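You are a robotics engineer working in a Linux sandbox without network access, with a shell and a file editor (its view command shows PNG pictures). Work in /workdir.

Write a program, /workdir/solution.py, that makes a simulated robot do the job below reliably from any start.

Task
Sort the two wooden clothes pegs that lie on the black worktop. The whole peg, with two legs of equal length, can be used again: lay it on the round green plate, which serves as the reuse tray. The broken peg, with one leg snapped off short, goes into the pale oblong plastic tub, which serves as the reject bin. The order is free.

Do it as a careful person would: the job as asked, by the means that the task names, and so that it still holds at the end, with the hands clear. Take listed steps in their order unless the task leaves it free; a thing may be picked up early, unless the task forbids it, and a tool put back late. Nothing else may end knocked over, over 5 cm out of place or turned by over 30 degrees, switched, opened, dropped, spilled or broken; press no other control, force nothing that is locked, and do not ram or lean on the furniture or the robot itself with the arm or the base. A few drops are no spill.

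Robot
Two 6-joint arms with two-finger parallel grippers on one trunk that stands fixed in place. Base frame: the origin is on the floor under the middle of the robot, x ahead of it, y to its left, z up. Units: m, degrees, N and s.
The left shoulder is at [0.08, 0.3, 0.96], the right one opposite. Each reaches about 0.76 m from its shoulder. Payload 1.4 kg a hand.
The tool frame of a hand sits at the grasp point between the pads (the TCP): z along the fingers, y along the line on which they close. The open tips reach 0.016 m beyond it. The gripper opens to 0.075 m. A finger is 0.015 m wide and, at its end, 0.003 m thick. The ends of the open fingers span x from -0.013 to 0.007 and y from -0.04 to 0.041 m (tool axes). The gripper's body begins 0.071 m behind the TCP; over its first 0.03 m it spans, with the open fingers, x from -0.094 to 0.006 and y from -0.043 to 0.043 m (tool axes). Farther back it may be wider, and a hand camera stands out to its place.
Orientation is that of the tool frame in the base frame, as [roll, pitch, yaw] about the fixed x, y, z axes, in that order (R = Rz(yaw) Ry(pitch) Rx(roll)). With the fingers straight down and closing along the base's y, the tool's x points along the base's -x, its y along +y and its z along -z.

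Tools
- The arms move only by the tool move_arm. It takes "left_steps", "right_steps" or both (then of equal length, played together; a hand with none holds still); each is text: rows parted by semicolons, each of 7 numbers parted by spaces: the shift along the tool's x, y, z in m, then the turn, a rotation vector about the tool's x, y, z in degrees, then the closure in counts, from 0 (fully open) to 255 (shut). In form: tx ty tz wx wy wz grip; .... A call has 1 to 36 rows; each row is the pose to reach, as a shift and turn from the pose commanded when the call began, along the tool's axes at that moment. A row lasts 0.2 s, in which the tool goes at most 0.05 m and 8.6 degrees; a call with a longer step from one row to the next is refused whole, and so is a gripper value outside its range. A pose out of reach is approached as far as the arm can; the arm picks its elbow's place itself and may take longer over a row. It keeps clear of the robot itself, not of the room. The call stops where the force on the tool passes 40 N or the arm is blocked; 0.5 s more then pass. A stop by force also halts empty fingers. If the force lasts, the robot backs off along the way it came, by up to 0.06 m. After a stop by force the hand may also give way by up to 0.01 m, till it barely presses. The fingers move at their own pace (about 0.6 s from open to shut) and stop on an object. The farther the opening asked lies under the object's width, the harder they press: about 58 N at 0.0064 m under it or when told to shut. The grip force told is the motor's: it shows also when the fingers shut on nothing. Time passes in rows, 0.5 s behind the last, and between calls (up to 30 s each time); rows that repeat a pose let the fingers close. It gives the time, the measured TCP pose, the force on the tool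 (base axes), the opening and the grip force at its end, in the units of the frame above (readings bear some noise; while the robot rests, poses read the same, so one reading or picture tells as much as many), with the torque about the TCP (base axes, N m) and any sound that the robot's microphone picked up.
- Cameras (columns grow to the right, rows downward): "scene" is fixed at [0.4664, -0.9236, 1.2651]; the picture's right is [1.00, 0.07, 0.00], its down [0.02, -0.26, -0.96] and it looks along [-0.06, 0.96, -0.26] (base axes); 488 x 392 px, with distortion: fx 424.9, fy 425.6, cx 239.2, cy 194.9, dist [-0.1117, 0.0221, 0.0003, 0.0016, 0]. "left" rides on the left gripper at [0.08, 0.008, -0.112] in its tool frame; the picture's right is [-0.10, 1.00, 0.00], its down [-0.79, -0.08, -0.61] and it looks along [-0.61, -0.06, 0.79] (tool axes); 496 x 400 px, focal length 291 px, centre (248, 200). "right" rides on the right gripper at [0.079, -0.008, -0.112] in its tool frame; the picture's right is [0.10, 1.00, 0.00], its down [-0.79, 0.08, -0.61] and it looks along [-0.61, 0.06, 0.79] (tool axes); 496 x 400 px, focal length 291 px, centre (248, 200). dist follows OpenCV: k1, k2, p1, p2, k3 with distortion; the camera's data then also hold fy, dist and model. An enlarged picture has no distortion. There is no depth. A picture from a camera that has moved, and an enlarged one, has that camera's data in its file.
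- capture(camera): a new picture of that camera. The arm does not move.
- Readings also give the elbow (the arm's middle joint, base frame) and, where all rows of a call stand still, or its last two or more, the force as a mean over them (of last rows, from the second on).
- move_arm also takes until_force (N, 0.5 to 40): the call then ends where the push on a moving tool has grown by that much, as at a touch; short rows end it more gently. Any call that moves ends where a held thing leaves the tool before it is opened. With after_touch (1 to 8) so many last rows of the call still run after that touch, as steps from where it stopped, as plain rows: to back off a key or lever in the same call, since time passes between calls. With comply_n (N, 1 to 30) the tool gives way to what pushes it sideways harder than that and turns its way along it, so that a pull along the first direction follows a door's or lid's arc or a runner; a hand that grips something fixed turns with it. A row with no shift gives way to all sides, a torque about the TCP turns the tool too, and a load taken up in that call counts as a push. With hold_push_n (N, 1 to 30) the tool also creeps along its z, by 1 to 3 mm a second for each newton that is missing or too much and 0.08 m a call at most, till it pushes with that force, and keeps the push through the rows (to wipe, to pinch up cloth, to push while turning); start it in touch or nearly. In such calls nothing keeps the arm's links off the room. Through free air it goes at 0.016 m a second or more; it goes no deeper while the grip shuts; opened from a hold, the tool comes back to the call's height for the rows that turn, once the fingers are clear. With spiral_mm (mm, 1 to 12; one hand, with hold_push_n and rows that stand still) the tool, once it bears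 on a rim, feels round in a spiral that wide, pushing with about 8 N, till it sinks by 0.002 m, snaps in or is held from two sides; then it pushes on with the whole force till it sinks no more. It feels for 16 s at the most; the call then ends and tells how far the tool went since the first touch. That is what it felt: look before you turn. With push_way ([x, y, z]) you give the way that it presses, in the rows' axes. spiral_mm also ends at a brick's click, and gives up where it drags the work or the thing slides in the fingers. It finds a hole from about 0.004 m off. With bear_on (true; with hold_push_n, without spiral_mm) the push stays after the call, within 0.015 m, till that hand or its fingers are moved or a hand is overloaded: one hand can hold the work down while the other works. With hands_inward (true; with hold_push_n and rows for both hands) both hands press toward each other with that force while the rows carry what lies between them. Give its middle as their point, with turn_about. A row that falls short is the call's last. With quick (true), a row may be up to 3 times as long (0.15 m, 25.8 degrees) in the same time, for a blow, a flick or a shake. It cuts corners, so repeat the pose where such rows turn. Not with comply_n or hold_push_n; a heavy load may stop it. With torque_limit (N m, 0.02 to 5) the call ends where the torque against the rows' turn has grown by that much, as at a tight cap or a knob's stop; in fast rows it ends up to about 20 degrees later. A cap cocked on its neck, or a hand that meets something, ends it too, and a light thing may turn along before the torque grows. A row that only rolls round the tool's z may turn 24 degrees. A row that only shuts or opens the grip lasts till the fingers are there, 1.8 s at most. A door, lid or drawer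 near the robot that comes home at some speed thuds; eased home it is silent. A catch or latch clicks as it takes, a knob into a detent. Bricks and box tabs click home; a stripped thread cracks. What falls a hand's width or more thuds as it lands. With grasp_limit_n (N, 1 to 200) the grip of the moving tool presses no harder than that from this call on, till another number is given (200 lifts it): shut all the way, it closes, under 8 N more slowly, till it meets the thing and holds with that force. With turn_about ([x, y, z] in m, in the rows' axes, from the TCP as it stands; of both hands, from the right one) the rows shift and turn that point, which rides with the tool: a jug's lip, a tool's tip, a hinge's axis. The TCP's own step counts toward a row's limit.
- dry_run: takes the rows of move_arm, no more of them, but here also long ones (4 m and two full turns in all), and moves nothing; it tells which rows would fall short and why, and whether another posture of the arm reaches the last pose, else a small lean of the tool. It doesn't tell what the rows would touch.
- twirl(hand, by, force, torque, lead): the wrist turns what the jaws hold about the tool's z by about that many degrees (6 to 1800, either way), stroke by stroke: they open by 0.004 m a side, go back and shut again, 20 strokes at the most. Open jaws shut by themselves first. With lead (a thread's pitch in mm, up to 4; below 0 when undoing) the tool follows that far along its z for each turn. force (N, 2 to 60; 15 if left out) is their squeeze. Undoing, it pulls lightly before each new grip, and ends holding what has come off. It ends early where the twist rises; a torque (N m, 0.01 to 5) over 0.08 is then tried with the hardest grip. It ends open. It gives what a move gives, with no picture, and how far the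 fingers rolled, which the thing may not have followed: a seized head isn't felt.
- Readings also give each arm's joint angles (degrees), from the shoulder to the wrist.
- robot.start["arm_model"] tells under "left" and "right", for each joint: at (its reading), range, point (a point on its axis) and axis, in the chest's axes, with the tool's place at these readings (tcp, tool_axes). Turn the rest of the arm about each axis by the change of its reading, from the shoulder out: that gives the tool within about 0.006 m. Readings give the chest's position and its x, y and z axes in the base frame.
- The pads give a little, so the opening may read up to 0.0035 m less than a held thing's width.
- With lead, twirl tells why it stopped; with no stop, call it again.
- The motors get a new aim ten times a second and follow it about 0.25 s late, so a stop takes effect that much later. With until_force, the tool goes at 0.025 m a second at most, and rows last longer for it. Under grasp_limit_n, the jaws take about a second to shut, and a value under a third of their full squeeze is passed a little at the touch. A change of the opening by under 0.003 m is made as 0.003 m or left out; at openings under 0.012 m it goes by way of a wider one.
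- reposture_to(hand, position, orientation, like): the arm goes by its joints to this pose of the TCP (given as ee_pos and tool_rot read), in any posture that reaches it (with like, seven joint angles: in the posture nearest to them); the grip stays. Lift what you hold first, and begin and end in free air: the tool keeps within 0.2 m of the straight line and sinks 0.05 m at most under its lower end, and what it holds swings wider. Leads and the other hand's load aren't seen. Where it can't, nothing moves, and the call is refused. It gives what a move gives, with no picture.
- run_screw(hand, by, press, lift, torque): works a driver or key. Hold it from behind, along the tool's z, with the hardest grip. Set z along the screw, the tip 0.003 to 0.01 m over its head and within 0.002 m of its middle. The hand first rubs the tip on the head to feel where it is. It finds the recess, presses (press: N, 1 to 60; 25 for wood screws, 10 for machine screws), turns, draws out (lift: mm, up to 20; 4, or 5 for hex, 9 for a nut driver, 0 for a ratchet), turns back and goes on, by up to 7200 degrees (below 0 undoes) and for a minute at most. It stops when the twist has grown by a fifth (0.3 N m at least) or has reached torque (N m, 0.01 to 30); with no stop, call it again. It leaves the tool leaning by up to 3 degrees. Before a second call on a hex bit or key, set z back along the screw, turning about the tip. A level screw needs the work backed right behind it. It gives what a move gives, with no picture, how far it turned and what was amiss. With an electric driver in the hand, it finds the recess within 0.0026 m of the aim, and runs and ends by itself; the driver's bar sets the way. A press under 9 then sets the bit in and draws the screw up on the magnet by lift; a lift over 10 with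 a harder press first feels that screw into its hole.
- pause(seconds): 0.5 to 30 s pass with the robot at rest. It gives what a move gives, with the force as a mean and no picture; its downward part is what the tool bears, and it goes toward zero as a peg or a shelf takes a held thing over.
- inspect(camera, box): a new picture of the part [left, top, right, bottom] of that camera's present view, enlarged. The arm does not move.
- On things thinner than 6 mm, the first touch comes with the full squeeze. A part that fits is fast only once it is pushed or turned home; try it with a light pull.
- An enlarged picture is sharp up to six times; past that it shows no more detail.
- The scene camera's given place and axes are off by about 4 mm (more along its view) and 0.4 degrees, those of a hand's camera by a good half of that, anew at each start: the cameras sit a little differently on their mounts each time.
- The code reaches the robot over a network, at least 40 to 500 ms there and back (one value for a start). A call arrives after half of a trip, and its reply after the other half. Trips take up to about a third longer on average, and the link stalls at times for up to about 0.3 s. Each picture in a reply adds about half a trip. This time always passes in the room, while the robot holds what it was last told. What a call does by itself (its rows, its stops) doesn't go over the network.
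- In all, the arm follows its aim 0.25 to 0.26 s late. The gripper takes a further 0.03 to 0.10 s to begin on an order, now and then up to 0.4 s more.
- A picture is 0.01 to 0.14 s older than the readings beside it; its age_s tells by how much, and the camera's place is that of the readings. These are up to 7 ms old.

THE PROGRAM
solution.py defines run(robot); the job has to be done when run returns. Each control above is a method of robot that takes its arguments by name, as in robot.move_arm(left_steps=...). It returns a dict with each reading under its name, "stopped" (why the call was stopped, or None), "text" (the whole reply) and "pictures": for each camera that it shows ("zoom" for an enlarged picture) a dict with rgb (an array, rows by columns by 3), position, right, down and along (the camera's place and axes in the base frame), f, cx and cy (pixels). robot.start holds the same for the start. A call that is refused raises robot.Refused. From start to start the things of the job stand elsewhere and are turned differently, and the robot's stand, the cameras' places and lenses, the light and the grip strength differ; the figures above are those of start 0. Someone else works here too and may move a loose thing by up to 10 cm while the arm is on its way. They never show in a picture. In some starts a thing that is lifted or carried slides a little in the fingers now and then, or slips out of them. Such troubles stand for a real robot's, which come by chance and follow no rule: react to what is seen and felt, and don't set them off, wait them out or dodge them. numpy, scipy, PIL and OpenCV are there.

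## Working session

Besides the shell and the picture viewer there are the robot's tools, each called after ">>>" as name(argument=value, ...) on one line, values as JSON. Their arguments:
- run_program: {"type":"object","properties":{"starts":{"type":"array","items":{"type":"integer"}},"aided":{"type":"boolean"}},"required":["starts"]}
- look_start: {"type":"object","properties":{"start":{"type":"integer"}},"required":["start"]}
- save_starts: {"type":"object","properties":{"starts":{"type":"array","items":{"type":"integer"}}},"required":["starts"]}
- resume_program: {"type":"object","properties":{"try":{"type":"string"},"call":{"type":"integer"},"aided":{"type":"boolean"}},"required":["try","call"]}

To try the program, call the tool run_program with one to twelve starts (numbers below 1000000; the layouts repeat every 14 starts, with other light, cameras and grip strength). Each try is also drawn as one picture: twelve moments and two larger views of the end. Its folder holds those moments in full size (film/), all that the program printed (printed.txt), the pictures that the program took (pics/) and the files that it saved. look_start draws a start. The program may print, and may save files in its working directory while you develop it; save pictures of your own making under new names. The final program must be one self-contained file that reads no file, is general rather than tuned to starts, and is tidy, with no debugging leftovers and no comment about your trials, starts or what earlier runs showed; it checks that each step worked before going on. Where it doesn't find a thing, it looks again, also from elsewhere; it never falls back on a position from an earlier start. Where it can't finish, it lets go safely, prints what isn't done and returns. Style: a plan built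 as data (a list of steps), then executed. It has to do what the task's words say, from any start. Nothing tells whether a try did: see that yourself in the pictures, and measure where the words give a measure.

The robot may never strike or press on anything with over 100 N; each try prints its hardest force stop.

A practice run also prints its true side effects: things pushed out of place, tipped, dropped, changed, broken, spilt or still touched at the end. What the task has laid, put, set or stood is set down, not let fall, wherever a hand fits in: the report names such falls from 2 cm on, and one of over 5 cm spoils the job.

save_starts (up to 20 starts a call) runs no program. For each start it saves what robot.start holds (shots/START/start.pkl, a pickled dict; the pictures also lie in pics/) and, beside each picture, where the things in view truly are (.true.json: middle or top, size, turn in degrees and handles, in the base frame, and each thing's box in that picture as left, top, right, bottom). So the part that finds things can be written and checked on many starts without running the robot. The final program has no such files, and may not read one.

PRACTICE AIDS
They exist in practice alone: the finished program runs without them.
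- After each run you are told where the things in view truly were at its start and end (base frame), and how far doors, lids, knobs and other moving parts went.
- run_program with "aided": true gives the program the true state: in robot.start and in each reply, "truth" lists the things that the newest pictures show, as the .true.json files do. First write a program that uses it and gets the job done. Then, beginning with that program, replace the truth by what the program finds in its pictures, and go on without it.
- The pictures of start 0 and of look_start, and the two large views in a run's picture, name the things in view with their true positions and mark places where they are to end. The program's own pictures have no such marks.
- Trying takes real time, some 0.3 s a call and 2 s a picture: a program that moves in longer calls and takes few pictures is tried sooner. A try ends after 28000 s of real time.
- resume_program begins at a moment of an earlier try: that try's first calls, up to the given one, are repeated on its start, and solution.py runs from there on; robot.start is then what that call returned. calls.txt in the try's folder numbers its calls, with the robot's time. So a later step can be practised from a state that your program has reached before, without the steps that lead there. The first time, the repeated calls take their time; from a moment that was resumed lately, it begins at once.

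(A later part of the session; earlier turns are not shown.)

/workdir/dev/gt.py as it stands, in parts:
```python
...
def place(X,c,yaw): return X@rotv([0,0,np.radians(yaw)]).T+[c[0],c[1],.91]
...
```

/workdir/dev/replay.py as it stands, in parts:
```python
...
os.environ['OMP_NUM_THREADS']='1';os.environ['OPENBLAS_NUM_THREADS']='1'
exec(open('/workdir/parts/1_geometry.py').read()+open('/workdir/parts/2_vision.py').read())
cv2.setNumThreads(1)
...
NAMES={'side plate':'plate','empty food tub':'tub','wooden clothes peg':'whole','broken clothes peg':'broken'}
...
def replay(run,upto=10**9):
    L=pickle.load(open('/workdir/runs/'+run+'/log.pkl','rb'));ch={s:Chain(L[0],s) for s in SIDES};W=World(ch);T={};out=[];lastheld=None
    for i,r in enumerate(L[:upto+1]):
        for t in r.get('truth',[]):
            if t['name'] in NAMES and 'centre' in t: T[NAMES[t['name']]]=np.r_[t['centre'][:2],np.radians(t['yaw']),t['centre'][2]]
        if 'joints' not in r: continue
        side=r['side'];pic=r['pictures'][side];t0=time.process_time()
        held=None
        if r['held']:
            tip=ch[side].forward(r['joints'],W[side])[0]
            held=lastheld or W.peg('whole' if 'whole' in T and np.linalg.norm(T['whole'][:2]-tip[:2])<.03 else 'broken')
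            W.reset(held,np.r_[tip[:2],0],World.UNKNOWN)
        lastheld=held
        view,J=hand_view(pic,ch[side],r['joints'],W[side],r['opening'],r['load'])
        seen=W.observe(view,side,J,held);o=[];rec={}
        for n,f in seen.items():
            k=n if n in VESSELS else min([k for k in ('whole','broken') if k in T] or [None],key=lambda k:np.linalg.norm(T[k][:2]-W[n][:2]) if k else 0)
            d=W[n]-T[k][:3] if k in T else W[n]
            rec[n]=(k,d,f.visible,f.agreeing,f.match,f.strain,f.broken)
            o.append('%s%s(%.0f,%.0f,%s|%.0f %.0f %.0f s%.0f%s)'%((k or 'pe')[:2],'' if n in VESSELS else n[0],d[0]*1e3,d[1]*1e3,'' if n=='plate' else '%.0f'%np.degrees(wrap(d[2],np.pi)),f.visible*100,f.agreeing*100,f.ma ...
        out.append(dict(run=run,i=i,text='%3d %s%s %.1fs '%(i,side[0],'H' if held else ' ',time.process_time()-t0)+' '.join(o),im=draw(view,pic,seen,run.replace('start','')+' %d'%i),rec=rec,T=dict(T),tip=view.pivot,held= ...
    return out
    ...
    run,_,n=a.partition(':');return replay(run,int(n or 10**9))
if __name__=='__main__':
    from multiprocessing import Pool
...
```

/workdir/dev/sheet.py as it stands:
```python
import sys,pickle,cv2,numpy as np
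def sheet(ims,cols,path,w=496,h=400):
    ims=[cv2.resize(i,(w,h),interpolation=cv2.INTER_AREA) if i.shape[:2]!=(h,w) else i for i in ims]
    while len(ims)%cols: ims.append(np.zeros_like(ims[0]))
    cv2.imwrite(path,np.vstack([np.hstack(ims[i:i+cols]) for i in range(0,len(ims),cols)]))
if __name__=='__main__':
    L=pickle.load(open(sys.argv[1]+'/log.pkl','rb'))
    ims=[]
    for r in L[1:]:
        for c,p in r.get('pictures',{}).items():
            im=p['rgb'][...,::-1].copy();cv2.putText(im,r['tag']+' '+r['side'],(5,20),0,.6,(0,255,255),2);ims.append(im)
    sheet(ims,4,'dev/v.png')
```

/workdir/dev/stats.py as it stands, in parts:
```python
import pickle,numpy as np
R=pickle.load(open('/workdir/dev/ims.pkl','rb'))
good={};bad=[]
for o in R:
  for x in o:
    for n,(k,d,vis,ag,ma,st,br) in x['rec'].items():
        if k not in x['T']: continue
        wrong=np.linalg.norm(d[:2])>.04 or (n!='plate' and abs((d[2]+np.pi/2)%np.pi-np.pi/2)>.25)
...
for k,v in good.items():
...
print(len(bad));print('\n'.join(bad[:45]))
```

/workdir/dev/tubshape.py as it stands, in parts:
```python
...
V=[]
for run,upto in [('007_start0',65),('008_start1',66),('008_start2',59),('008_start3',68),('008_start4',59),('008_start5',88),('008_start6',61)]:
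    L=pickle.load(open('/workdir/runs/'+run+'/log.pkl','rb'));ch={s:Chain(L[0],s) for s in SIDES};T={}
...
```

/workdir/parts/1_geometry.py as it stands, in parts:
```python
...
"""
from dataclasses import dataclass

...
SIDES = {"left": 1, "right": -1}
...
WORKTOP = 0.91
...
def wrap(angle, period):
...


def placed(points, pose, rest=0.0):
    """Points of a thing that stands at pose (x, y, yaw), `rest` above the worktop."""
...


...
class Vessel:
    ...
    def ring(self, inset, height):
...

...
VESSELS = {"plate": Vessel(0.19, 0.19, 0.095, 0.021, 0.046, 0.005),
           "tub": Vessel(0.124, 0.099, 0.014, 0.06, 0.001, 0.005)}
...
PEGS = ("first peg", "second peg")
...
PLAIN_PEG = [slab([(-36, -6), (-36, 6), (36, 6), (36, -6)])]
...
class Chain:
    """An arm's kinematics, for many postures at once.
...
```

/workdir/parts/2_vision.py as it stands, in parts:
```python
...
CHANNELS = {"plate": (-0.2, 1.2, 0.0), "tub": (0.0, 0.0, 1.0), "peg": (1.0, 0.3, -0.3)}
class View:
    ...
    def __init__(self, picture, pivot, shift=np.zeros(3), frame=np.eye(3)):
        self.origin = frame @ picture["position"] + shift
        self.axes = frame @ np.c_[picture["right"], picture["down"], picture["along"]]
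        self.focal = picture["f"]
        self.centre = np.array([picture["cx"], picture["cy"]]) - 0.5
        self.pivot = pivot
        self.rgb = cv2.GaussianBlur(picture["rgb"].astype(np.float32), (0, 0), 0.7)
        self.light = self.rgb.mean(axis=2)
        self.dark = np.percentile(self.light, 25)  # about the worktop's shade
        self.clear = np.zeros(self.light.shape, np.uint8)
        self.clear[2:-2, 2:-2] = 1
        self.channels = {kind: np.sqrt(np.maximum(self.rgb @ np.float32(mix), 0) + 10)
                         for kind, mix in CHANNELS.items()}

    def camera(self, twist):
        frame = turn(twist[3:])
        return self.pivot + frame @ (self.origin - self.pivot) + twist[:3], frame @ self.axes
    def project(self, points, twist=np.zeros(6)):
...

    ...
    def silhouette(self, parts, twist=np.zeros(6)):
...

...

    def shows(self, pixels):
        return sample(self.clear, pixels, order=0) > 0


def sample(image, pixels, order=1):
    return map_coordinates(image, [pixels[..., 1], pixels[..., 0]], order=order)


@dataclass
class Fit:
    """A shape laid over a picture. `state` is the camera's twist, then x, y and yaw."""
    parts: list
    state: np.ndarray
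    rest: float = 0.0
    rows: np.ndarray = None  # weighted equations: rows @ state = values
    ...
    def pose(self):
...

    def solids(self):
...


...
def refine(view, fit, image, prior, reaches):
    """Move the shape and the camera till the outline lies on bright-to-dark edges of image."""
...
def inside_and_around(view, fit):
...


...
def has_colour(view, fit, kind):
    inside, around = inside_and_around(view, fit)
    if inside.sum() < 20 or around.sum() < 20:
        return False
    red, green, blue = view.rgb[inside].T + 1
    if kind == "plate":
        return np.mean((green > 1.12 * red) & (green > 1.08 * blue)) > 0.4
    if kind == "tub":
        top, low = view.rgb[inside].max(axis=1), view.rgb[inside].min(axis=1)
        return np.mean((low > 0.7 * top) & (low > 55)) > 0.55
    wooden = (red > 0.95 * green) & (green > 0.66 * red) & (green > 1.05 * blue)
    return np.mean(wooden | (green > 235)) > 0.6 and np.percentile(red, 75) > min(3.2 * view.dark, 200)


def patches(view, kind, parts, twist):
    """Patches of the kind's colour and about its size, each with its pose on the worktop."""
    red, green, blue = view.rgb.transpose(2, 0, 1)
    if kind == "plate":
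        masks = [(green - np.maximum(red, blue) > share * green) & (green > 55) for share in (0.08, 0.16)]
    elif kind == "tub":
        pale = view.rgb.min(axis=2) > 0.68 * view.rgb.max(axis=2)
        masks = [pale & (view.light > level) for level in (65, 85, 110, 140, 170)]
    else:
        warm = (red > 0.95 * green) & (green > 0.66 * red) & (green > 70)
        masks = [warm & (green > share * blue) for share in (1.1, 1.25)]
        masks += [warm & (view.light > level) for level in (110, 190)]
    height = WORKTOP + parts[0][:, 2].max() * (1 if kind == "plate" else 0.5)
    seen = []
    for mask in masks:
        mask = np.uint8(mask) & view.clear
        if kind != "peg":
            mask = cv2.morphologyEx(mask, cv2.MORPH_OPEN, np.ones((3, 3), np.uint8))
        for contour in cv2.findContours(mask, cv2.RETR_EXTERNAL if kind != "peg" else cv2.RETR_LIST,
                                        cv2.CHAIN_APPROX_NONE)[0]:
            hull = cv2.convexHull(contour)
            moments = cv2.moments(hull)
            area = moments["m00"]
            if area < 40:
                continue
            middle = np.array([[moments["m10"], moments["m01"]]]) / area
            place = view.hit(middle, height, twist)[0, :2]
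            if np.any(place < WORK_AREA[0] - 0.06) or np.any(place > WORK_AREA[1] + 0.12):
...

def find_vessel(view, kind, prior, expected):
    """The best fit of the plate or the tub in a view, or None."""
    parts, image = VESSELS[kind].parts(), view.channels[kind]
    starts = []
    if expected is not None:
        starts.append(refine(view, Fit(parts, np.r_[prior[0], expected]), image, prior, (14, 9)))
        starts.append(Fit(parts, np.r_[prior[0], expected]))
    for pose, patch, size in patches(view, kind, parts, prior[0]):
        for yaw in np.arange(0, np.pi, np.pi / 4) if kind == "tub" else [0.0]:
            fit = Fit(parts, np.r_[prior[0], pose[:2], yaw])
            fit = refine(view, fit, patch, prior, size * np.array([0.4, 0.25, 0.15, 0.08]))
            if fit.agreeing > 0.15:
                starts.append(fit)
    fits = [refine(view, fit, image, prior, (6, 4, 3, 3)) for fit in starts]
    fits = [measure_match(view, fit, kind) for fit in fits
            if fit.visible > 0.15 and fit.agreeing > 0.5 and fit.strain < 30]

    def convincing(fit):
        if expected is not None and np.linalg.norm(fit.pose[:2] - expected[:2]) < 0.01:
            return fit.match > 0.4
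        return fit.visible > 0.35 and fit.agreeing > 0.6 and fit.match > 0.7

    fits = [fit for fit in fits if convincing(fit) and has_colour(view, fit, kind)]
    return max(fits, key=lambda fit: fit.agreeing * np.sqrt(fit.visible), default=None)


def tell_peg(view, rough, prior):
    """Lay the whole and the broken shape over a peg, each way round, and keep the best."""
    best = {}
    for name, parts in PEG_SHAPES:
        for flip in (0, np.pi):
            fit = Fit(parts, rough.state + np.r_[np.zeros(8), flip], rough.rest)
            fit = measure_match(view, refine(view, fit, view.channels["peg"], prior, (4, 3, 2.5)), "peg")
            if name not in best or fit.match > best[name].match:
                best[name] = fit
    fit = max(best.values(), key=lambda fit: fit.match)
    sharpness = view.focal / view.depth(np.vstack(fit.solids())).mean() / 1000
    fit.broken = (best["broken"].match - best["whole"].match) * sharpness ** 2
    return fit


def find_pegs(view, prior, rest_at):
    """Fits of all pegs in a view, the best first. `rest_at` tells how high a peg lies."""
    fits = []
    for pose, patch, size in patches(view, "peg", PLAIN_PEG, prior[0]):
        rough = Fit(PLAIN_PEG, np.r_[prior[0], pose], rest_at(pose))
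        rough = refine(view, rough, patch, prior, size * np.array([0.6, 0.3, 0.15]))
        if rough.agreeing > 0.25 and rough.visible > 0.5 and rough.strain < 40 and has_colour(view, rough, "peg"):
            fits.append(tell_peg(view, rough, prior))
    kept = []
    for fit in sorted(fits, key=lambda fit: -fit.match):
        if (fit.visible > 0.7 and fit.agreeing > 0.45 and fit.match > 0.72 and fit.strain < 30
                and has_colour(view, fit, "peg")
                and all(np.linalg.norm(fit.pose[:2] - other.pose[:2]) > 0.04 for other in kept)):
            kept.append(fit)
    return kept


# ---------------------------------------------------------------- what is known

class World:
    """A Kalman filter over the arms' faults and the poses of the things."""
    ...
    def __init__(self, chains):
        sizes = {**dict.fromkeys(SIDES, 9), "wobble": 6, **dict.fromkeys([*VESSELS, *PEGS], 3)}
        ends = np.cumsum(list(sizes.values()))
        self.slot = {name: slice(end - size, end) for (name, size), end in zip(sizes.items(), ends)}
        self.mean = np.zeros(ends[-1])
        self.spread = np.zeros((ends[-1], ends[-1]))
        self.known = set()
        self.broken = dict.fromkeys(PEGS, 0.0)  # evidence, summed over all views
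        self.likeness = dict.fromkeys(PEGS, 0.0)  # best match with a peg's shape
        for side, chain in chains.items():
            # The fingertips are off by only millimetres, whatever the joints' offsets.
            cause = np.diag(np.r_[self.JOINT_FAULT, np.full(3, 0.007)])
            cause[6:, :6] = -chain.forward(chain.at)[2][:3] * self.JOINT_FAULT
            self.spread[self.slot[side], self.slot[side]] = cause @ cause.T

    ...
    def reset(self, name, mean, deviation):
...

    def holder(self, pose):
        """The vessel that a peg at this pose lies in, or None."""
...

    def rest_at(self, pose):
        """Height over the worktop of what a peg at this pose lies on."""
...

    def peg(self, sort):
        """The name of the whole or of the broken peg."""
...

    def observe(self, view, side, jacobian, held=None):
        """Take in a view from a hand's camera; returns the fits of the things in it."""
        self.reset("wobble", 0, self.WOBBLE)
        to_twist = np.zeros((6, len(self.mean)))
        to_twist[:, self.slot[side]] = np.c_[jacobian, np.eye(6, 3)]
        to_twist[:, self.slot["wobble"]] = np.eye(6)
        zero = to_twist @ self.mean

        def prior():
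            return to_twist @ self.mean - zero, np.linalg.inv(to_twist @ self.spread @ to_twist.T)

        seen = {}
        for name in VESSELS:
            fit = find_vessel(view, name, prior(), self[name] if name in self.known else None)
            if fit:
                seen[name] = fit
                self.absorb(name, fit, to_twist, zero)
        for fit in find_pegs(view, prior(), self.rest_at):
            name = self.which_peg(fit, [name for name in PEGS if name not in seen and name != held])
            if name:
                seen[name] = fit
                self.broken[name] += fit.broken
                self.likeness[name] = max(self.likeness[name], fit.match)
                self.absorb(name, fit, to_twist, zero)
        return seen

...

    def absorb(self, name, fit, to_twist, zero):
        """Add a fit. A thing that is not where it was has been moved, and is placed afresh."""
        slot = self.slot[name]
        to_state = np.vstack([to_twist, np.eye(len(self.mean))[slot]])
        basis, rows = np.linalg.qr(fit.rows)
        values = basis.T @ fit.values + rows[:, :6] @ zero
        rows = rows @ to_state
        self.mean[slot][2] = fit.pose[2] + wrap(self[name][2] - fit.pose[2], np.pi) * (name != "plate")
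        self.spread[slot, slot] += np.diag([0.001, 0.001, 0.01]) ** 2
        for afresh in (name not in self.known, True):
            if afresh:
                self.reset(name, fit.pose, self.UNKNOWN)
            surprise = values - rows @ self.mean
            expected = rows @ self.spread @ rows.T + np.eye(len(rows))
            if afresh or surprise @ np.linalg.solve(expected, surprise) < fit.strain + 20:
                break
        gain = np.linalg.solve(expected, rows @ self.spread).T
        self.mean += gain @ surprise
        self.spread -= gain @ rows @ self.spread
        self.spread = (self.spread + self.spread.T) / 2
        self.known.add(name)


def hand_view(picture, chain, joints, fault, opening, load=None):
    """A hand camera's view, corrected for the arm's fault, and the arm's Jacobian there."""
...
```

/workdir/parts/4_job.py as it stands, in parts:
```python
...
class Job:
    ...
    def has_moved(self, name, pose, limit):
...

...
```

View /workdir/dev/v.png

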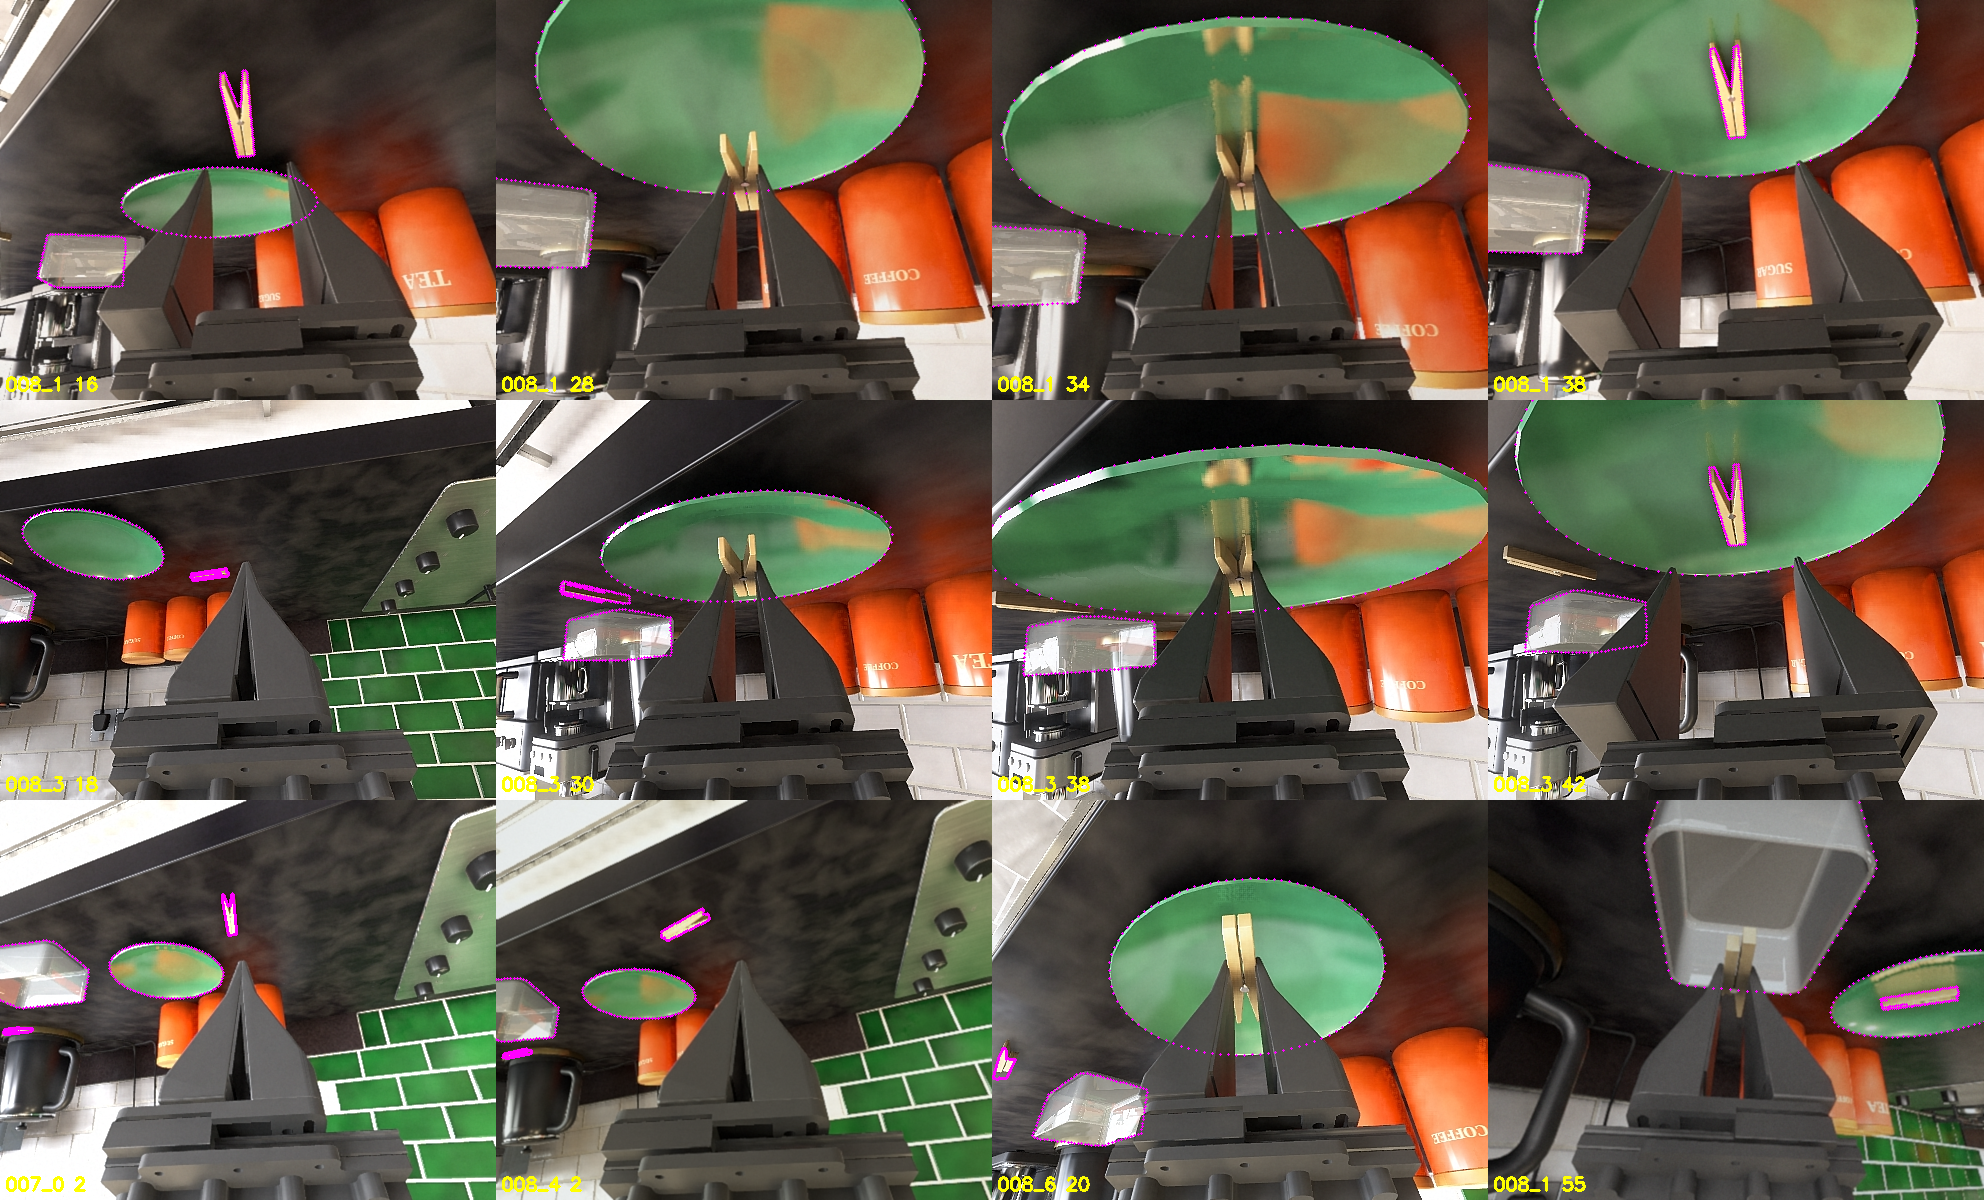

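```bash
cd /workdir && for s in 1 2 3 4 6; do echo "== $s"; awk '/!! confirm/{f=1} f' runs/008_start$s/notes.txt | grep -v "done " | head -9 | cut -c1-200; done
```

```text
== 1
 98 168.5 !! confirm Setback('the broken peg was not seen in the tub')
100 169.8 look r [ 0.252 -0.311  1.11 ] pl(0.557,0.040,-4|100 98 94 s0) tu(0.552,-0.203,30|74 90 90 s0) fi(0.564,0.043,152|100 62 81 s0 b-0.01)
102 173.1 look r [ 0.259 -0.161  1.109] pl(0.556,0.039,-1|67 100 96 s0) tu(0.550,-0.200,31|100 89 92 s1) fi(0.564,0.042,152|94 64 87 s0 b-0.01) se(0.680,-0.400,283|100 75 79 s0 b0.01)
105 181.9 look r [ 0.662 -0.388  0.961]
107 187.1 look r [ 0.253 -0.31   1.112] pl(0.556,0.040,-20|100 98 94 s1) tu(0.551,-0.203,30|76 94 89 s0) fi(0.563,0.043,152|100 63 79 s0 b-0.00)
109 190.3 look r [ 0.258 -0.161  1.109] pl(0.556,0.039,-18|69 100 96 s0) tu(0.549,-0.201,31|100 89 92 s1) fi(0.563,0.042,152|97 64 86 s0 b-0.01) se(0.680,-0.401,105|100 76 79 s0 b-0.03)
110 193.8 !! pick Setback('the broken peg is not where it was seen')
112 195.0 look r [ 0.251 -0.309  1.11 ] pl(0.554,0.040,-29|100 97 94 s0) tu(0.550,-0.202,31|73 88 91 s0)
114 198.2 look r [ 0.259 -0.16   1.109] pl(0.554,0.039,-26|67 100 96 s0) tu(0.549,-0.200,31|100 88 92 s0) fi(0.563,0.041,332|94 57 85 s0 b-0.01) se(0.680,-0.400,106|100 72 78 s0 b-0.01)
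== 2
 91 179.6 !! confirm Setback('the broken peg was not seen in the tub')
 93 180.9 look r [ 0.25  -0.309  1.11 ] tu(0.611,-0.120,-7|89 91 93 s0) se(0.629,-0.501,286|100 76 77 s0 b0.01)
 95 187.2 look r [ 0.615 -0.484  0.986]
 97 192.9 look r [ 0.253 -0.311  1.112] tu(0.610,-0.120,-7|97 90 92 s0) se(0.629,-0.502,283|100 79 80 s0 b0.00)
 97 192.9 !! pick Setback('the broken peg is not where it was seen')
 99 195.0 look r [ 0.252 -0.311  1.111] tu(0.609,-0.121,-8|94 91 92 s0) se(0.629,-0.502,283|100 71 79 s0 b0.00)
101 201.2 look r [ 0.611 -0.483  0.973]
103 206.8 look r [ 0.253 -0.311  1.113] tu(0.608,-0.121,-8|98 90 92 s0) se(0.627,-0.500,284|100 69 79 s0 b0.00)
103 206.8 !! pick Setback('the broken peg is not where it was seen')
== 3
100 178.4 !! confirm Setback('the broken peg was not seen in the tub')
102 179.7 look r [ 0.252 -0.311  1.111] pl(0.464,0.051,16|56 100 96 s0) tu(0.545,-0.231,179|70 71 92 s0) fi(0.476,0.047,148|93 62 86 s0 b-0.02) se(0.673,-0.410,291|100 73 80 s0 b-0.00)
104 185.9 look r [ 0.657 -0.402  0.963]
106 191.3 look r [ 0.253 -0.31   1.111] pl(0.463,0.051,17|54 100 96 s0) tu(0.545,-0.231,179|71 70 92 s0) fi(0.476,0.048,148|93 62 84 s0 b-0.01) se(0.674,-0.413,292|100 74 80 s0 b0.01)
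106 191.3 !! pick Setback('the broken peg is not where it was seen')
108 193.3 look r [ 0.252 -0.31   1.11 ] pl(0.463,0.050,15|57 100 96 s0) tu(0.544,-0.232,179|69 73 93 s0) fi(0.475,0.048,148|95 64 85 s0 b-0.02) se(0.673,-0.412,292|100 74 80 s0 b-0.01)
110 199.5 look r [ 0.656 -0.404  0.956]
112 204.7 look r [ 0.252 -0.312  1.111] pl(0.462,0.051,16|56 100 96 s0) tu(0.544,-0.231,179|71 72 92 s0) fi(0.474,0.049,148|93 62 83 s0 b-0.02) se(0.674,-0.415,291|100 62 78 s0 b0.01)
112 204.7 !! pick Setback('the broken peg is not where it was seen')
== 4
 91 173.5 !! confirm Setback('the broken peg was not seen in the tub')
 93 174.9 look r [ 0.253 -0.312  1.111] pl(0.522,-0.112,-50|100 89 83 s1) tu(0.416,-0.266,163|100 72 90 s2) se(0.624,-0.592,274|100 60 79 s0 b0.00) fi(0.528,-0.110,23|100 98 78 s0 b-0.03)
 95 181.5 look r [ 0.611 -0.575  0.962]
 97 187.3 look r [ 0.252 -0.311  1.111] pl(0.521,-0.113,-56|100 89 82 s1) tu(0.415,-0.267,-17|100 70 91 s3) se(0.621,-0.589,275|100 51 77 s0 b0.03)
 97 187.3 !! pick Setback('the broken peg is not where it was seen')
 99 189.7 look r [ 0.252 -0.311  1.111] pl(0.521,-0.113,-56|100 89 83 s1) tu(0.414,-0.267,-17|100 71 91 s3) se(0.620,-0.586,96|100 62 76 s0 b0.01)
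101 196.2 look r [ 0.608 -0.568  0.951]
103 202.1 look r [ 0.251 -0.31   1.108] pl(0.520,-0.114,-57|100 87 83 s1) tu(0.414,-0.268,-16|100 73 91 s3) se(0.619,-0.586,276|100 66 79 s0 b0.01) fi(0.528,-0.109,22|100 86 75 s0 b-0.00)
103 202.1 !! pick Setback('the broken peg is not where it was seen')
== 6
 93 164.9 !! confirm Setback('the broken peg was not seen in the tub')
 95 166.2 look r [ 0.249 -0.312  1.11 ] pl(0.462,0.013,-14|76 100 96 s0) tu(0.508,-0.290,92|74 85 91 s0) fi(0.465,0.016,325|100 63 88 s0 b-0.03) se(0.619,-0.644,273|100 60 73 s0 b0.00)
 97 172.5 look r [ 0.609 -0.626  0.957]
 99 178.0 look r [ 0.253 -0.31   1.112] pl(0.461,0.012,-1|76 100 96 s0) tu(0.508,-0.290,93|78 86 91 s0) fi(0.465,0.017,145|100 66 87 s0 b-0.03) se(0.619,-0.645,97|100 67 73 s0 b-0.01)
 99 178.0 !! pick Setback('the broken peg is not where it was seen')
101 179.9 look r [ 0.252 -0.31   1.111] pl(0.461,0.012,-1|76 100 96 s0) tu(0.507,-0.291,93|77 88 91 s0) fi(0.465,0.017,324|100 63 88 s0 b-0.03) se(0.619,-0.644,277|100 52 76 s0 b-0.01)
103 186.2 look r [ 0.607 -0.624  0.95 ]
105 191.8 look r [ 0.253 -0.311  1.111] pl(0.461,0.012,-0|74 100 96 s0) tu(0.507,-0.290,93|79 87 91 s0) fi(0.465,0.017,324|100 63 88 s0 b-0.03) se(0.618,-0.643,276|100 61 75 s0 b-0.01)
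105 191.8 !! pick Setback('the broken peg is not where it was seen')
```

```bash
cd /workdir && export OMP_NUM_THREADS=1 OPENBLAS_NUM_THREADS=1 && cat > dev/cands.py <<'E'
import sys;sys.path.insert(0,'/workdir/dev')
from replay import *
def cands(a):
    run,upto=a
    L=pickle.load(open('/workdir/runs/'+run+'/log.pkl','rb'));ch={s:Chain(L[0],s) for s in SIDES};T={};out=[]
    for i,r in enumerate(L[:upto]):
        for t in r.get('truth',[]):
            if t['name'] in NAMES and 'centre' in t: T[NAMES[t['name']]]=np.r_[t['centre'][:2],np.radians(t['yaw']),t['centre'][2]]
        if 'joints' not in r: continue
        W=World(ch);W.__dict__.update(pickle.loads(r['world']));side=r['side']
        view,J=hand_view(r['pictures'][side],ch[side],r['joints'],W[side],r['opening'],r['load'])
        prior=(np.zeros(6),np.diag(1/np.r_[.005,.005,.005,.02,.02,.02]**2))
        for f in find_pegs(view,prior,W.rest_at):
            k=[k for k in('whole','broken') if k in T and np.linalg.norm(T[k][:2]-f.pose[:2])<.045]
            px=view.project(np.vstack(f.solids()),f.state[:6]);c=px.mean(0);h=max(np.ptp(px,axis=0).max(),25)
            crop=cv2.getRectSubPix(r['pictures'][side]['rgb'],(int(2*h),int(2*h)),tuple(map(float,c)))
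            ins,ar=inside_and_around(view,f)
            out.append(dict(run=run,i=i,true=bool(k),rest=f.rest,match=f.match,ag=f.agreeing,crop=crop,col=np.median(view.rgb[ins],0),dark=view.dark,dist=np.linalg.norm(view.origin-np.r_[f.pose[:2],.91]),el=np.degrees(np.arctan2(view.origin[2]-.91,np.linalg.norm(view.origin[:2]-f.pose[:2]))),state=f.state,parts=f.parts))
    return out
if __name__=='__main__':
    from multiprocessing import Pool
    C=sum(Pool(2).map(cands,[('007_start0',99),('008_start1',112),('008_start2',100),('008_start3',108),('008_start4',104),('008_start5',125),('008_start6',104)],1),[])
    pickle.dump(C,open('/workdir/dev/cands.pkl','wb'))
    F=[c for c in C if not c['true']];Tt=sorted([c for c in C if c['true'] and c['rest']==0],key=lambda c:c['match'])
    ims=[]
    for c in sorted(F,key=lambda c:-c['match'])[:20]+Tt[:20]:
        im=cv2.resize(c['crop'][...,::-1],(180,180),interpolation=cv2.INTER_CUBIC);cv2.putText(im,'%s m%.0f a%.0f e%.0f d%.0f'%('T' if c['true'] else 'F',c['match']*100,c['ag']*100,c['el'],c['dist']*100),(2,12),0,.42,(0,255,255),1);ims.append(im)
    print(len(F),len(Tt));sheet(ims,10,'/workdir/dev/v.png',180,180)
E
time python dev/cands.py
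```

```text
55 71
real	0m27.528s
user	0m45.381s
sys	0m0.286s
```

View /workdir/dev/v.png

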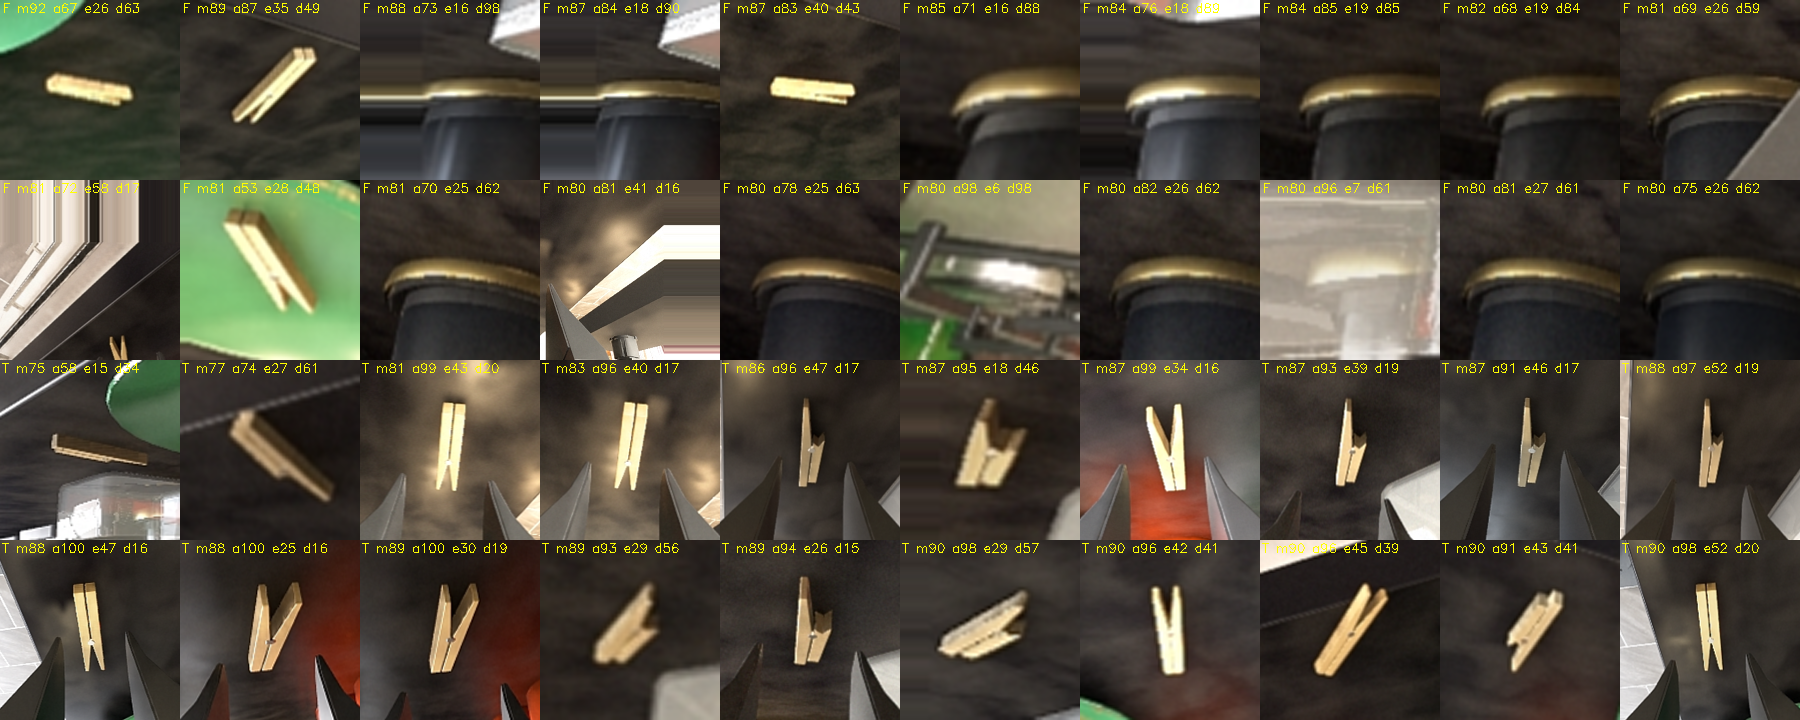

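```bash
cd /workdir && export OMP_NUM_THREADS=1 OPENBLAS_NUM_THREADS=1 && python - <<'E'
p='parts/2_vision.py';s=open(p).read()
def rep(a,b):
    global s
    assert s.count(a)==1,(s.count(a),a)
    s=s.replace(a,b)
rep('''                         for kind, mix in CHANNELS.items()}
''','''                         for kind, mix in CHANNELS.items()}
        # Against the pale tub, wood stands out by its warmth alone.
        self.channels["binned peg"] = 13 * (self.rgb[..., 0] - self.rgb[..., 2]) / (self.light + 10)
''')
rep('''    def shows(self, pixels):
        return sample(self.clear, pixels, order=0) > 0
''','''    def shows(self, pixels):
        return sample(self.clear, pixels, order=0) > 0

    def cut_to(self, fit):
        """The part of the view that a fitted thing covers."""
        part = copy(self)
        part.clear = self.clear & cv2.erode(self.silhouette(fit.solids(), fit.state[:6]), np.ones((5, 5), np.uint8))
        return part

    def is_telling(self, place):
        """Whether a place on the worktop is near enough and seen steeply enough to be judged."""
        distance = np.linalg.norm(place[:2] - self.origin[:2])
        return distance < min(0.58, max(0.27, 2.6 * (self.origin[2] - WORKTOP)))
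''')
rep('''    wooden = (red > 0.95 * green) & (green > 0.66 * red) & (green > 1.05 * blue)
    return np.mean(wooden | (green > 235)) > 0.6 and np.percentile(red, 75) > min(3.2 * view.dark, 200)
''','''    wooden = (red > 0.95 * green) & (green > 0.7 * red) & (green > 1.05 * blue)
    if kind == "binned peg":
        return np.mean(wooden & (green - blue > 0.6 * (red - green))) > 0.4
    return np.mean(wooden | (green > 235)) > 0.6 and np.percentile(red, 75) > min(3.2 * view.dark, 200)
''')
rep('''    else:
        warm = (red''','''    elif kind == "binned peg":
        warmth = view.channels[kind] - np.median(view.channels[kind][view.clear > 0])
        masks = [warmth > step for step in (0.7, 1.3, 2.2)]
    else:
        warm = (red''')
rep('''        if kind != "peg":
            mask = cv2.morphologyEx(mask, cv2.MORPH_OPEN, np.ones((3, 3), np.uint8))
        for contour in cv2.findContours(mask, cv2.RETR_EXTERNAL if kind != "peg" else cv2.RETR_LIST,
''','''        if kind in VESSELS:
            mask = cv2.morphologyEx(mask, cv2.MORPH_OPEN, np.ones((3, 3), np.uint8))
        for contour in cv2.findContours(mask, cv2.RETR_EXTERNAL if kind in VESSELS else cv2.RETR_LIST,
''')
rep('''    def convincing(fit):
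        if expected is not None and np.linalg.norm(fit.pose[:2] - expected[:2]) < 0.01:
            return fit.match > 0.4
        return fit.visible > 0.35 and fit.agreeing > 0.6 and fit.match > 0.7

    fits = [fit for fit in fits if convincing(fit) and has_colour(view, fit, kind)]
    return max(fits, key=lambda fit: fit.agreeing * np.sqrt(fit.visible), default=None)
''','''    def unmoved(fit):
        return expected is not None and not has_moved(kind, expected, fit.pose, 0.012)

    def convincing(fit):
        if unmoved(fit):
            return fit.match > 0.4
        return fit.visible > 0.35 and fit.agreeing > 0.7 and fit.match > 0.7

    fits = [fit for fit in fits if view.is_telling(fit.pose) and convincing(fit) and has_colour(view, fit, kind)]
    return max(fits, key=lambda fit: fit.agreeing * fit.visible ** 0.3 + 0.08 * unmoved(fit), default=None)
''')
rep('''def find_vessel(''','''def has_moved(name, before, now, limit):
    turned = name != "plate" and abs(wrap(now[2] - before[2], np.pi)) > np.radians(12)
    return turned or np.linalg.norm(now[:2] - before[:2]) > limit


def find_vessel(''')
rep("def tell_peg(view, rough, prior):","def tell_peg(view, kind, rough, prior):")
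rep('''refine(view, fit, view.channels["peg"], prior, (4, 3, 2.5)), "peg")''','''refine(view, fit, view.channels[kind], prior, (4, 3, 2.5)), kind)''')
a=s.index("def find_pegs(");b=s.index("# ---------------------------------------------------------------- what is known")
s=s[:a]+'''def find_pegs(view, kind, prior, rest_at, expected):
    """Fits of the pegs in a view. `rest_at` tells how high a peg lies at a pose."""
    starts = [refine(view, Fit(PLAIN_PEG, np.r_[prior[0], pose], rest_at(pose)), view.channels[kind], prior, (9, 6))
              for pose in expected]
    for pose, patch, size in patches(view, kind, PLAIN_PEG, prior[0]):
        fit = Fit(PLAIN_PEG, np.r_[prior[0], pose], rest_at(pose))
        starts.append(refine(view, fit, patch, prior, size * np.array([0.6, 0.3, 0.15])))
    fits = [tell_peg(view, kind, fit, prior) for fit in starts
            if view.is_telling(fit.pose) and fit.agreeing > 0.25 and fit.visible > 0.5 and fit.strain < 40
            and has_colour(view, fit, kind)]
    return [fit for fit in fits
            if fit.visible > 0.6 and fit.agreeing > 0.45 and fit.match > (0.72 if kind == "peg" else 0.5)
            and fit.strain < 30 and has_colour(view, fit, kind)]


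'''+s[b:]
a=s.index("        for fit in find_pegs(view, prior()");b=s.index("    def absorb(")
s=s[:a]+'''        free = [name for name in PEGS if name != held]
        poses = [self[name] for name in free if name in self.known]
        fits = [fit for fit in find_pegs(view, "peg", prior(), self.rest_at, poses) if self.holder(fit.pose) != "tub"]
        if "tub" in seen:
            binned = find_pegs(view.cut_to(seen["tub"]), "binned peg", prior(), self.rest_at, poses)
            fits += [fit for fit in binned if self.holder(fit.pose) == "tub"]
        for name, fit in self.assign(fits, free).items():
            seen[name] = fit
            self.broken[name] += 0 if self.holder(fit.pose) else fit.broken  # vessels mirror the legs
            self.absorb(name, fit, to_twist, zero)
        return seen

    def assign(self, fits, names):
        """Which of the named pegs each fit shows. Away from where a peg was, only a clear fit counts."""
        def cost(name, fit):
            distance = np.linalg.norm(self[name][:2] - fit.pose[:2]) if name in self.known else 0.2
            clear = fit.match + fit.agreeing / 4 > (0.9 if self.holder(fit.pose) else 1.05)
            if distance > 0.2 or distance > 0.03 and not clear:
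                return np.inf
            return 3 * max(distance - 0.02, 0) - fit.match - fit.agreeing / 4

        chosen = {}
        for name, fit in sorted(((name, fit) for name in names for fit in fits), key=lambda pair: cost(*pair)):
            if name not in chosen and np.isfinite(cost(name, fit)) and all(
                    np.linalg.norm(fit.pose[:2] - other.pose[:2]) > 0.035 for other in chosen.values()):
                chosen[name] = fit
        return chosen

'''+s[b:]
rep('''        self.likeness = dict.fromkeys(PEGS, 0.0)  # best match with a peg's shape
''','')
open(p,'w').write(s)
p='parts/1_geometry.py';s=open(p).read()
rep("from dataclasses","from copy import copy\nfrom dataclasses")
open(p,'w').write(s)
E
python - <<'E'
p='/workdir/dev/replay.py';s=open(p).read()
s=s.replace("        lastheld=held\n","        if lastheld and not held:\n            k='whole' if lastheld==W.peg('whole') else 'broken'\n            W.reset(lastheld,T[k][:3]+[.004,-.003,.04],[.01,.01,.2])\n        lastheld=held\n")
open(p,'w').write(s)
E
time python dev/replay.py -q 007_start0 008_start1:100 008_start2:93 008_start3:102 008_start4:93 008_start5:125 008_start6:95; python dev/stats.py; python - <<'E'
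import pickle
for o in pickle.load(open('/workdir/dev/ims.pkl','rb')):
    print(o[0]['run'],' '.join('%d:%s'%(x['i'],''.join('%.0f/%.0f'%(v[4]*100,v[3]*100) for v in x['rec'].values() if v[0]=='broken') or ('-' if 'tub' in x['rec'] else '.')) for x in o if 'broken' in x['T'] and .917<x['T']['broken'][3]<.925 and not x['held']))
E
```

```text
plate 149 err/vis/agree/match/strain/broken pct 0,5,50,95,100: [ 1  2  5 10 20] [ 21  30  72 100 100] [ 86  98 100 100 100] [73 85 95 97 98] [0 0 0 3 8] [0 0 0 0 0]
tub 132 err/vis/agree/match/strain/broken pct 0,5,50,95,100: [ 1  2  4  9 22] [ 22  28  72 100 100] [ 77  94 100 100 100] [74 87 93 96 98] [0 0 0 4 5] [0 0 0 0 0]
whole 39 err/vis/agree/match/strain/broken pct 0,5,50,95,100: [ 0  1  6 11 13] [ 61  91 100 100 100] [ 58  67  98 100 100] [81 86 92 95 96] [0 0 1 1 2] [-39 -34 -11  -3  -2]
broken 33 err/vis/agree/match/strain/broken pct 0,5,50,95,100: [ 1  1  4 16 18] [ 94 100 100 100 100] [ 66  86  97 100 100] [86 87 93 95 95] [0 0 0 1 2] [  3   5  14  89 104]
whole_in 62 err/vis/agree/match/strain/broken pct 0,5,50,95,100: [ 1  2  4 13 17] [ 66  87 100 100 100] [ 51  60  87 100 100] [74 77 87 92 94] [0 0 0 0 0] [-24 -11  -3   1   9]
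broken_in 24 err/vis/agree/match/strain/broken pct 0,5,50,95,100: [ 1  1  3 28 29] [ 68  84 100 100 100] [48 50 66 94 97] [50 53 71 92 94] [0 0 0 0 0] [-5 -2 14 55 65]
1
008_start2 75 second peg d(34,-12,-88) v100 a67 m75 s0
007_start0 64:91/97
008_start1 66:72/68 68:- 70:- 73:. 75:. 78:- 80:- 82:58/48 84:- 86:- 89:86/65 91:. 93:91/68 95:. 97:. 100:-
008_start2 59:- 61:- 63:- 66:. 68:- 71:. 73:- 75:75/67 77:- 79:- 82:- 84:. 86:- 88:- 90:. 93:-
008_start3 68:68/64 70:- 72:58/69 75:. 77:. 80:65/59 82:- 84:- 86:- 88:- 91:- 93:. 95:63/50 97:. 99:. 102:63/62
008_start4 59:91/94 61:50/68 63:53/56 66:. 68:69/75 71:75/72 73:59/61 75:. 77:94/92 79:83/84 82:- 84:. 86:- 88:. 90:. 93:-
008_start5 88:92/87 90:- 92:- 95:. 97:. 100:- 102:- 104:- 106:56/52 108:- 111:. 113:. 115:75/64 117:. 119:. 122:- 124:-
008_start6 61:89/92 63:- 65:- 68:. 70:. 73:- 75:72/56 77:- 79:55/58 81:- 84:. 86:. 88:- 90:. 92:. 95:-
real	0m55.319s
user	1m40.322s
sys	0m0.543s
```

```bash
cd /workdir && export OMP_NUM_THREADS=1 OPENBLAS_NUM_THREADS=1 && python - <<'E'
p='parts/2_vision.py';s=open(p).read()
def rep(a,b):
    global s
    assert s.count(a)==1,(s.count(a),a)
    s=s.replace(a,b)
rep('''    def cut_to(self, fit):
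        """The part of the view that a fitted thing covers."""
        part = copy(self)
        part.clear = self.clear & cv2.erode(self.silhouette(fit.solids(), fit.state[:6]), np.ones((5, 5), np.uint8))
        return part
''','''    def through(self, rim, twist):
        """The part of the view that lies within a rim."""
        part = copy(self)
        part.clear = self.clear & cv2.erode(self.silhouette([rim], twist), np.ones((9, 9), np.uint8))
        return part
''')
rep('''            binned = find_pegs(view.cut_to(seen["tub"]), "binned peg", prior(), self.rest_at, poses)
''','''            rim = placed(VESSELS["tub"].ring(0, VESSELS["tub"].height), seen["tub"].pose)
            binned = find_pegs(view.through(rim, seen["tub"].state[:6]), "binned peg", prior(), self.rest_at, poses)
''')
rep('''    fits = [tell_peg(view, kind, fit, prior) for fit in starts
            if view.is_telling(fit.pose) and fit.agreeing > 0.25 and fit.visible > 0.5 and fit.strain < 40
            and has_colour(view, fit, kind)]
    return [fit for fit in fits
            if fit.visible > 0.6 and fit.agreeing > 0.45 and fit.match > (0.72 if kind == "peg" else 0.5)
            and fit.strain < 30 and has_colour(view, fit, kind)]
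''','''
    def plausible(fit):
        return (fit.visible > (0.6 if kind == "peg" else 0.2) and fit.strain < 30
                and view.is_telling(fit.pose) and has_colour(view, fit, kind))

    fits = [tell_peg(view, kind, fit, prior) for fit in starts if fit.agreeing > 0.25 and plausible(fit)]
    return [fit for fit in fits if fit.agreeing > 0.45 and fit.match > 0.7 and plausible(fit)]
''')
rep('''(0.9 if self.holder(fit.pose) else 1.05)''','''(0.98 if self.holder(fit.pose) else 1.05)''')
rep('''    elif kind == "binned peg":
        warmth = view.channels[kind] - np.median(view.channels[kind][view.clear > 0])
''','''    elif kind == "binned peg":
        warmth = view.channels[kind] - np.median(view.channels[kind][view.clear > 0] if view.clear.any() else 0)
''')
open(p,'w').write(s)
E
cat > dev/binned.py <<'E'
import pickle
for o in pickle.load(open('/workdir/dev/ims.pkl','rb')):
    print(o[0]['run'],' '.join('%d:%s'%(x['i'],''.join('m%.0f/a%.0f/v%.0f'%(v[4]*100,v[3]*100,v[2]*100) for v in x['rec'].values() if v[0]=='broken') or ('-' if 'tub' in x['rec'] else '.')) for x in o if 'broken' in x['T'] and .917<x['T']['broken'][3]<.925 and not x['held']))
E
time python dev/replay.py -q 007_start0 008_start1:100 008_start2:93 008_start3:102 008_start4:93 008_start5:125 008_start6:95; python dev/stats.py | tail -n +5; python dev/binned.py
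```

```text
whole_in 63 err/vis/agree/match/strain/broken pct 0,5,50,95,100: [ 2  2  5 13 19] [ 67  91 100 100 100] [ 52  60  87 100 100] [71 76 86 92 94] [0 0 0 0 0] [-24 -12  -3   2   9]
broken_in 19 err/vis/agree/match/strain/broken pct 0,5,50,95,100: [0 1 3 4 6] [ 33  34  56 100 100] [ 87  88  97 100 100] [77 83 91 94 95] [0 0 0 0 0] [ 2  3 20 44 47]
1
008_start2 75 second peg d(33,-14,-85) v46 a61 m88 s0
007_start0 64:m91/a97/v100
008_start1 66:m84/a97/v80 68:- 70:- 73:. 75:. 78:- 80:- 82:m93/a100/v42 84:m85/a100/v33 86:- 89:- 91:. 93:- 95:. 97:. 100:-
008_start2 59:m77/a95/v48 61:- 63:- 66:. 68:- 71:. 73:- 75:m88/a61/v46 77:- 79:- 82:- 84:. 86:- 88:- 90:. 93:-
008_start3 68:m87/a99/v66 70:- 72:- 75:. 77:. 80:- 82:- 84:m95/a100/v35 86:m93/a100/v34 88:- 91:- 93:. 95:- 97:. 99:. 102:-
008_start4 59:m91/a94/v100 61:m86/a97/v54 63:m84/a100/v50 66:. 68:- 71:m89/a96/v71 73:m93/a92/v44 75:. 77:m94/a89/v68 79:m91/a93/v88 82:- 84:. 86:- 88:. 90:. 93:m84/a100/v56
008_start5 88:m92/a87/v100 90:- 92:- 95:. 97:. 100:- 102:- 104:- 106:- 108:- 111:. 113:. 115:- 117:. 119:. 122:- 124:-
008_start6 61:m89/a93/v100 63:- 65:- 68:. 70:. 73:- 75:- 77:- 79:m93/a100/v35 81:- 84:. 86:. 88:- 90:. 92:. 95:-
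real	0m53.956s
user	1m33.805s
sys	0m0.518s
```

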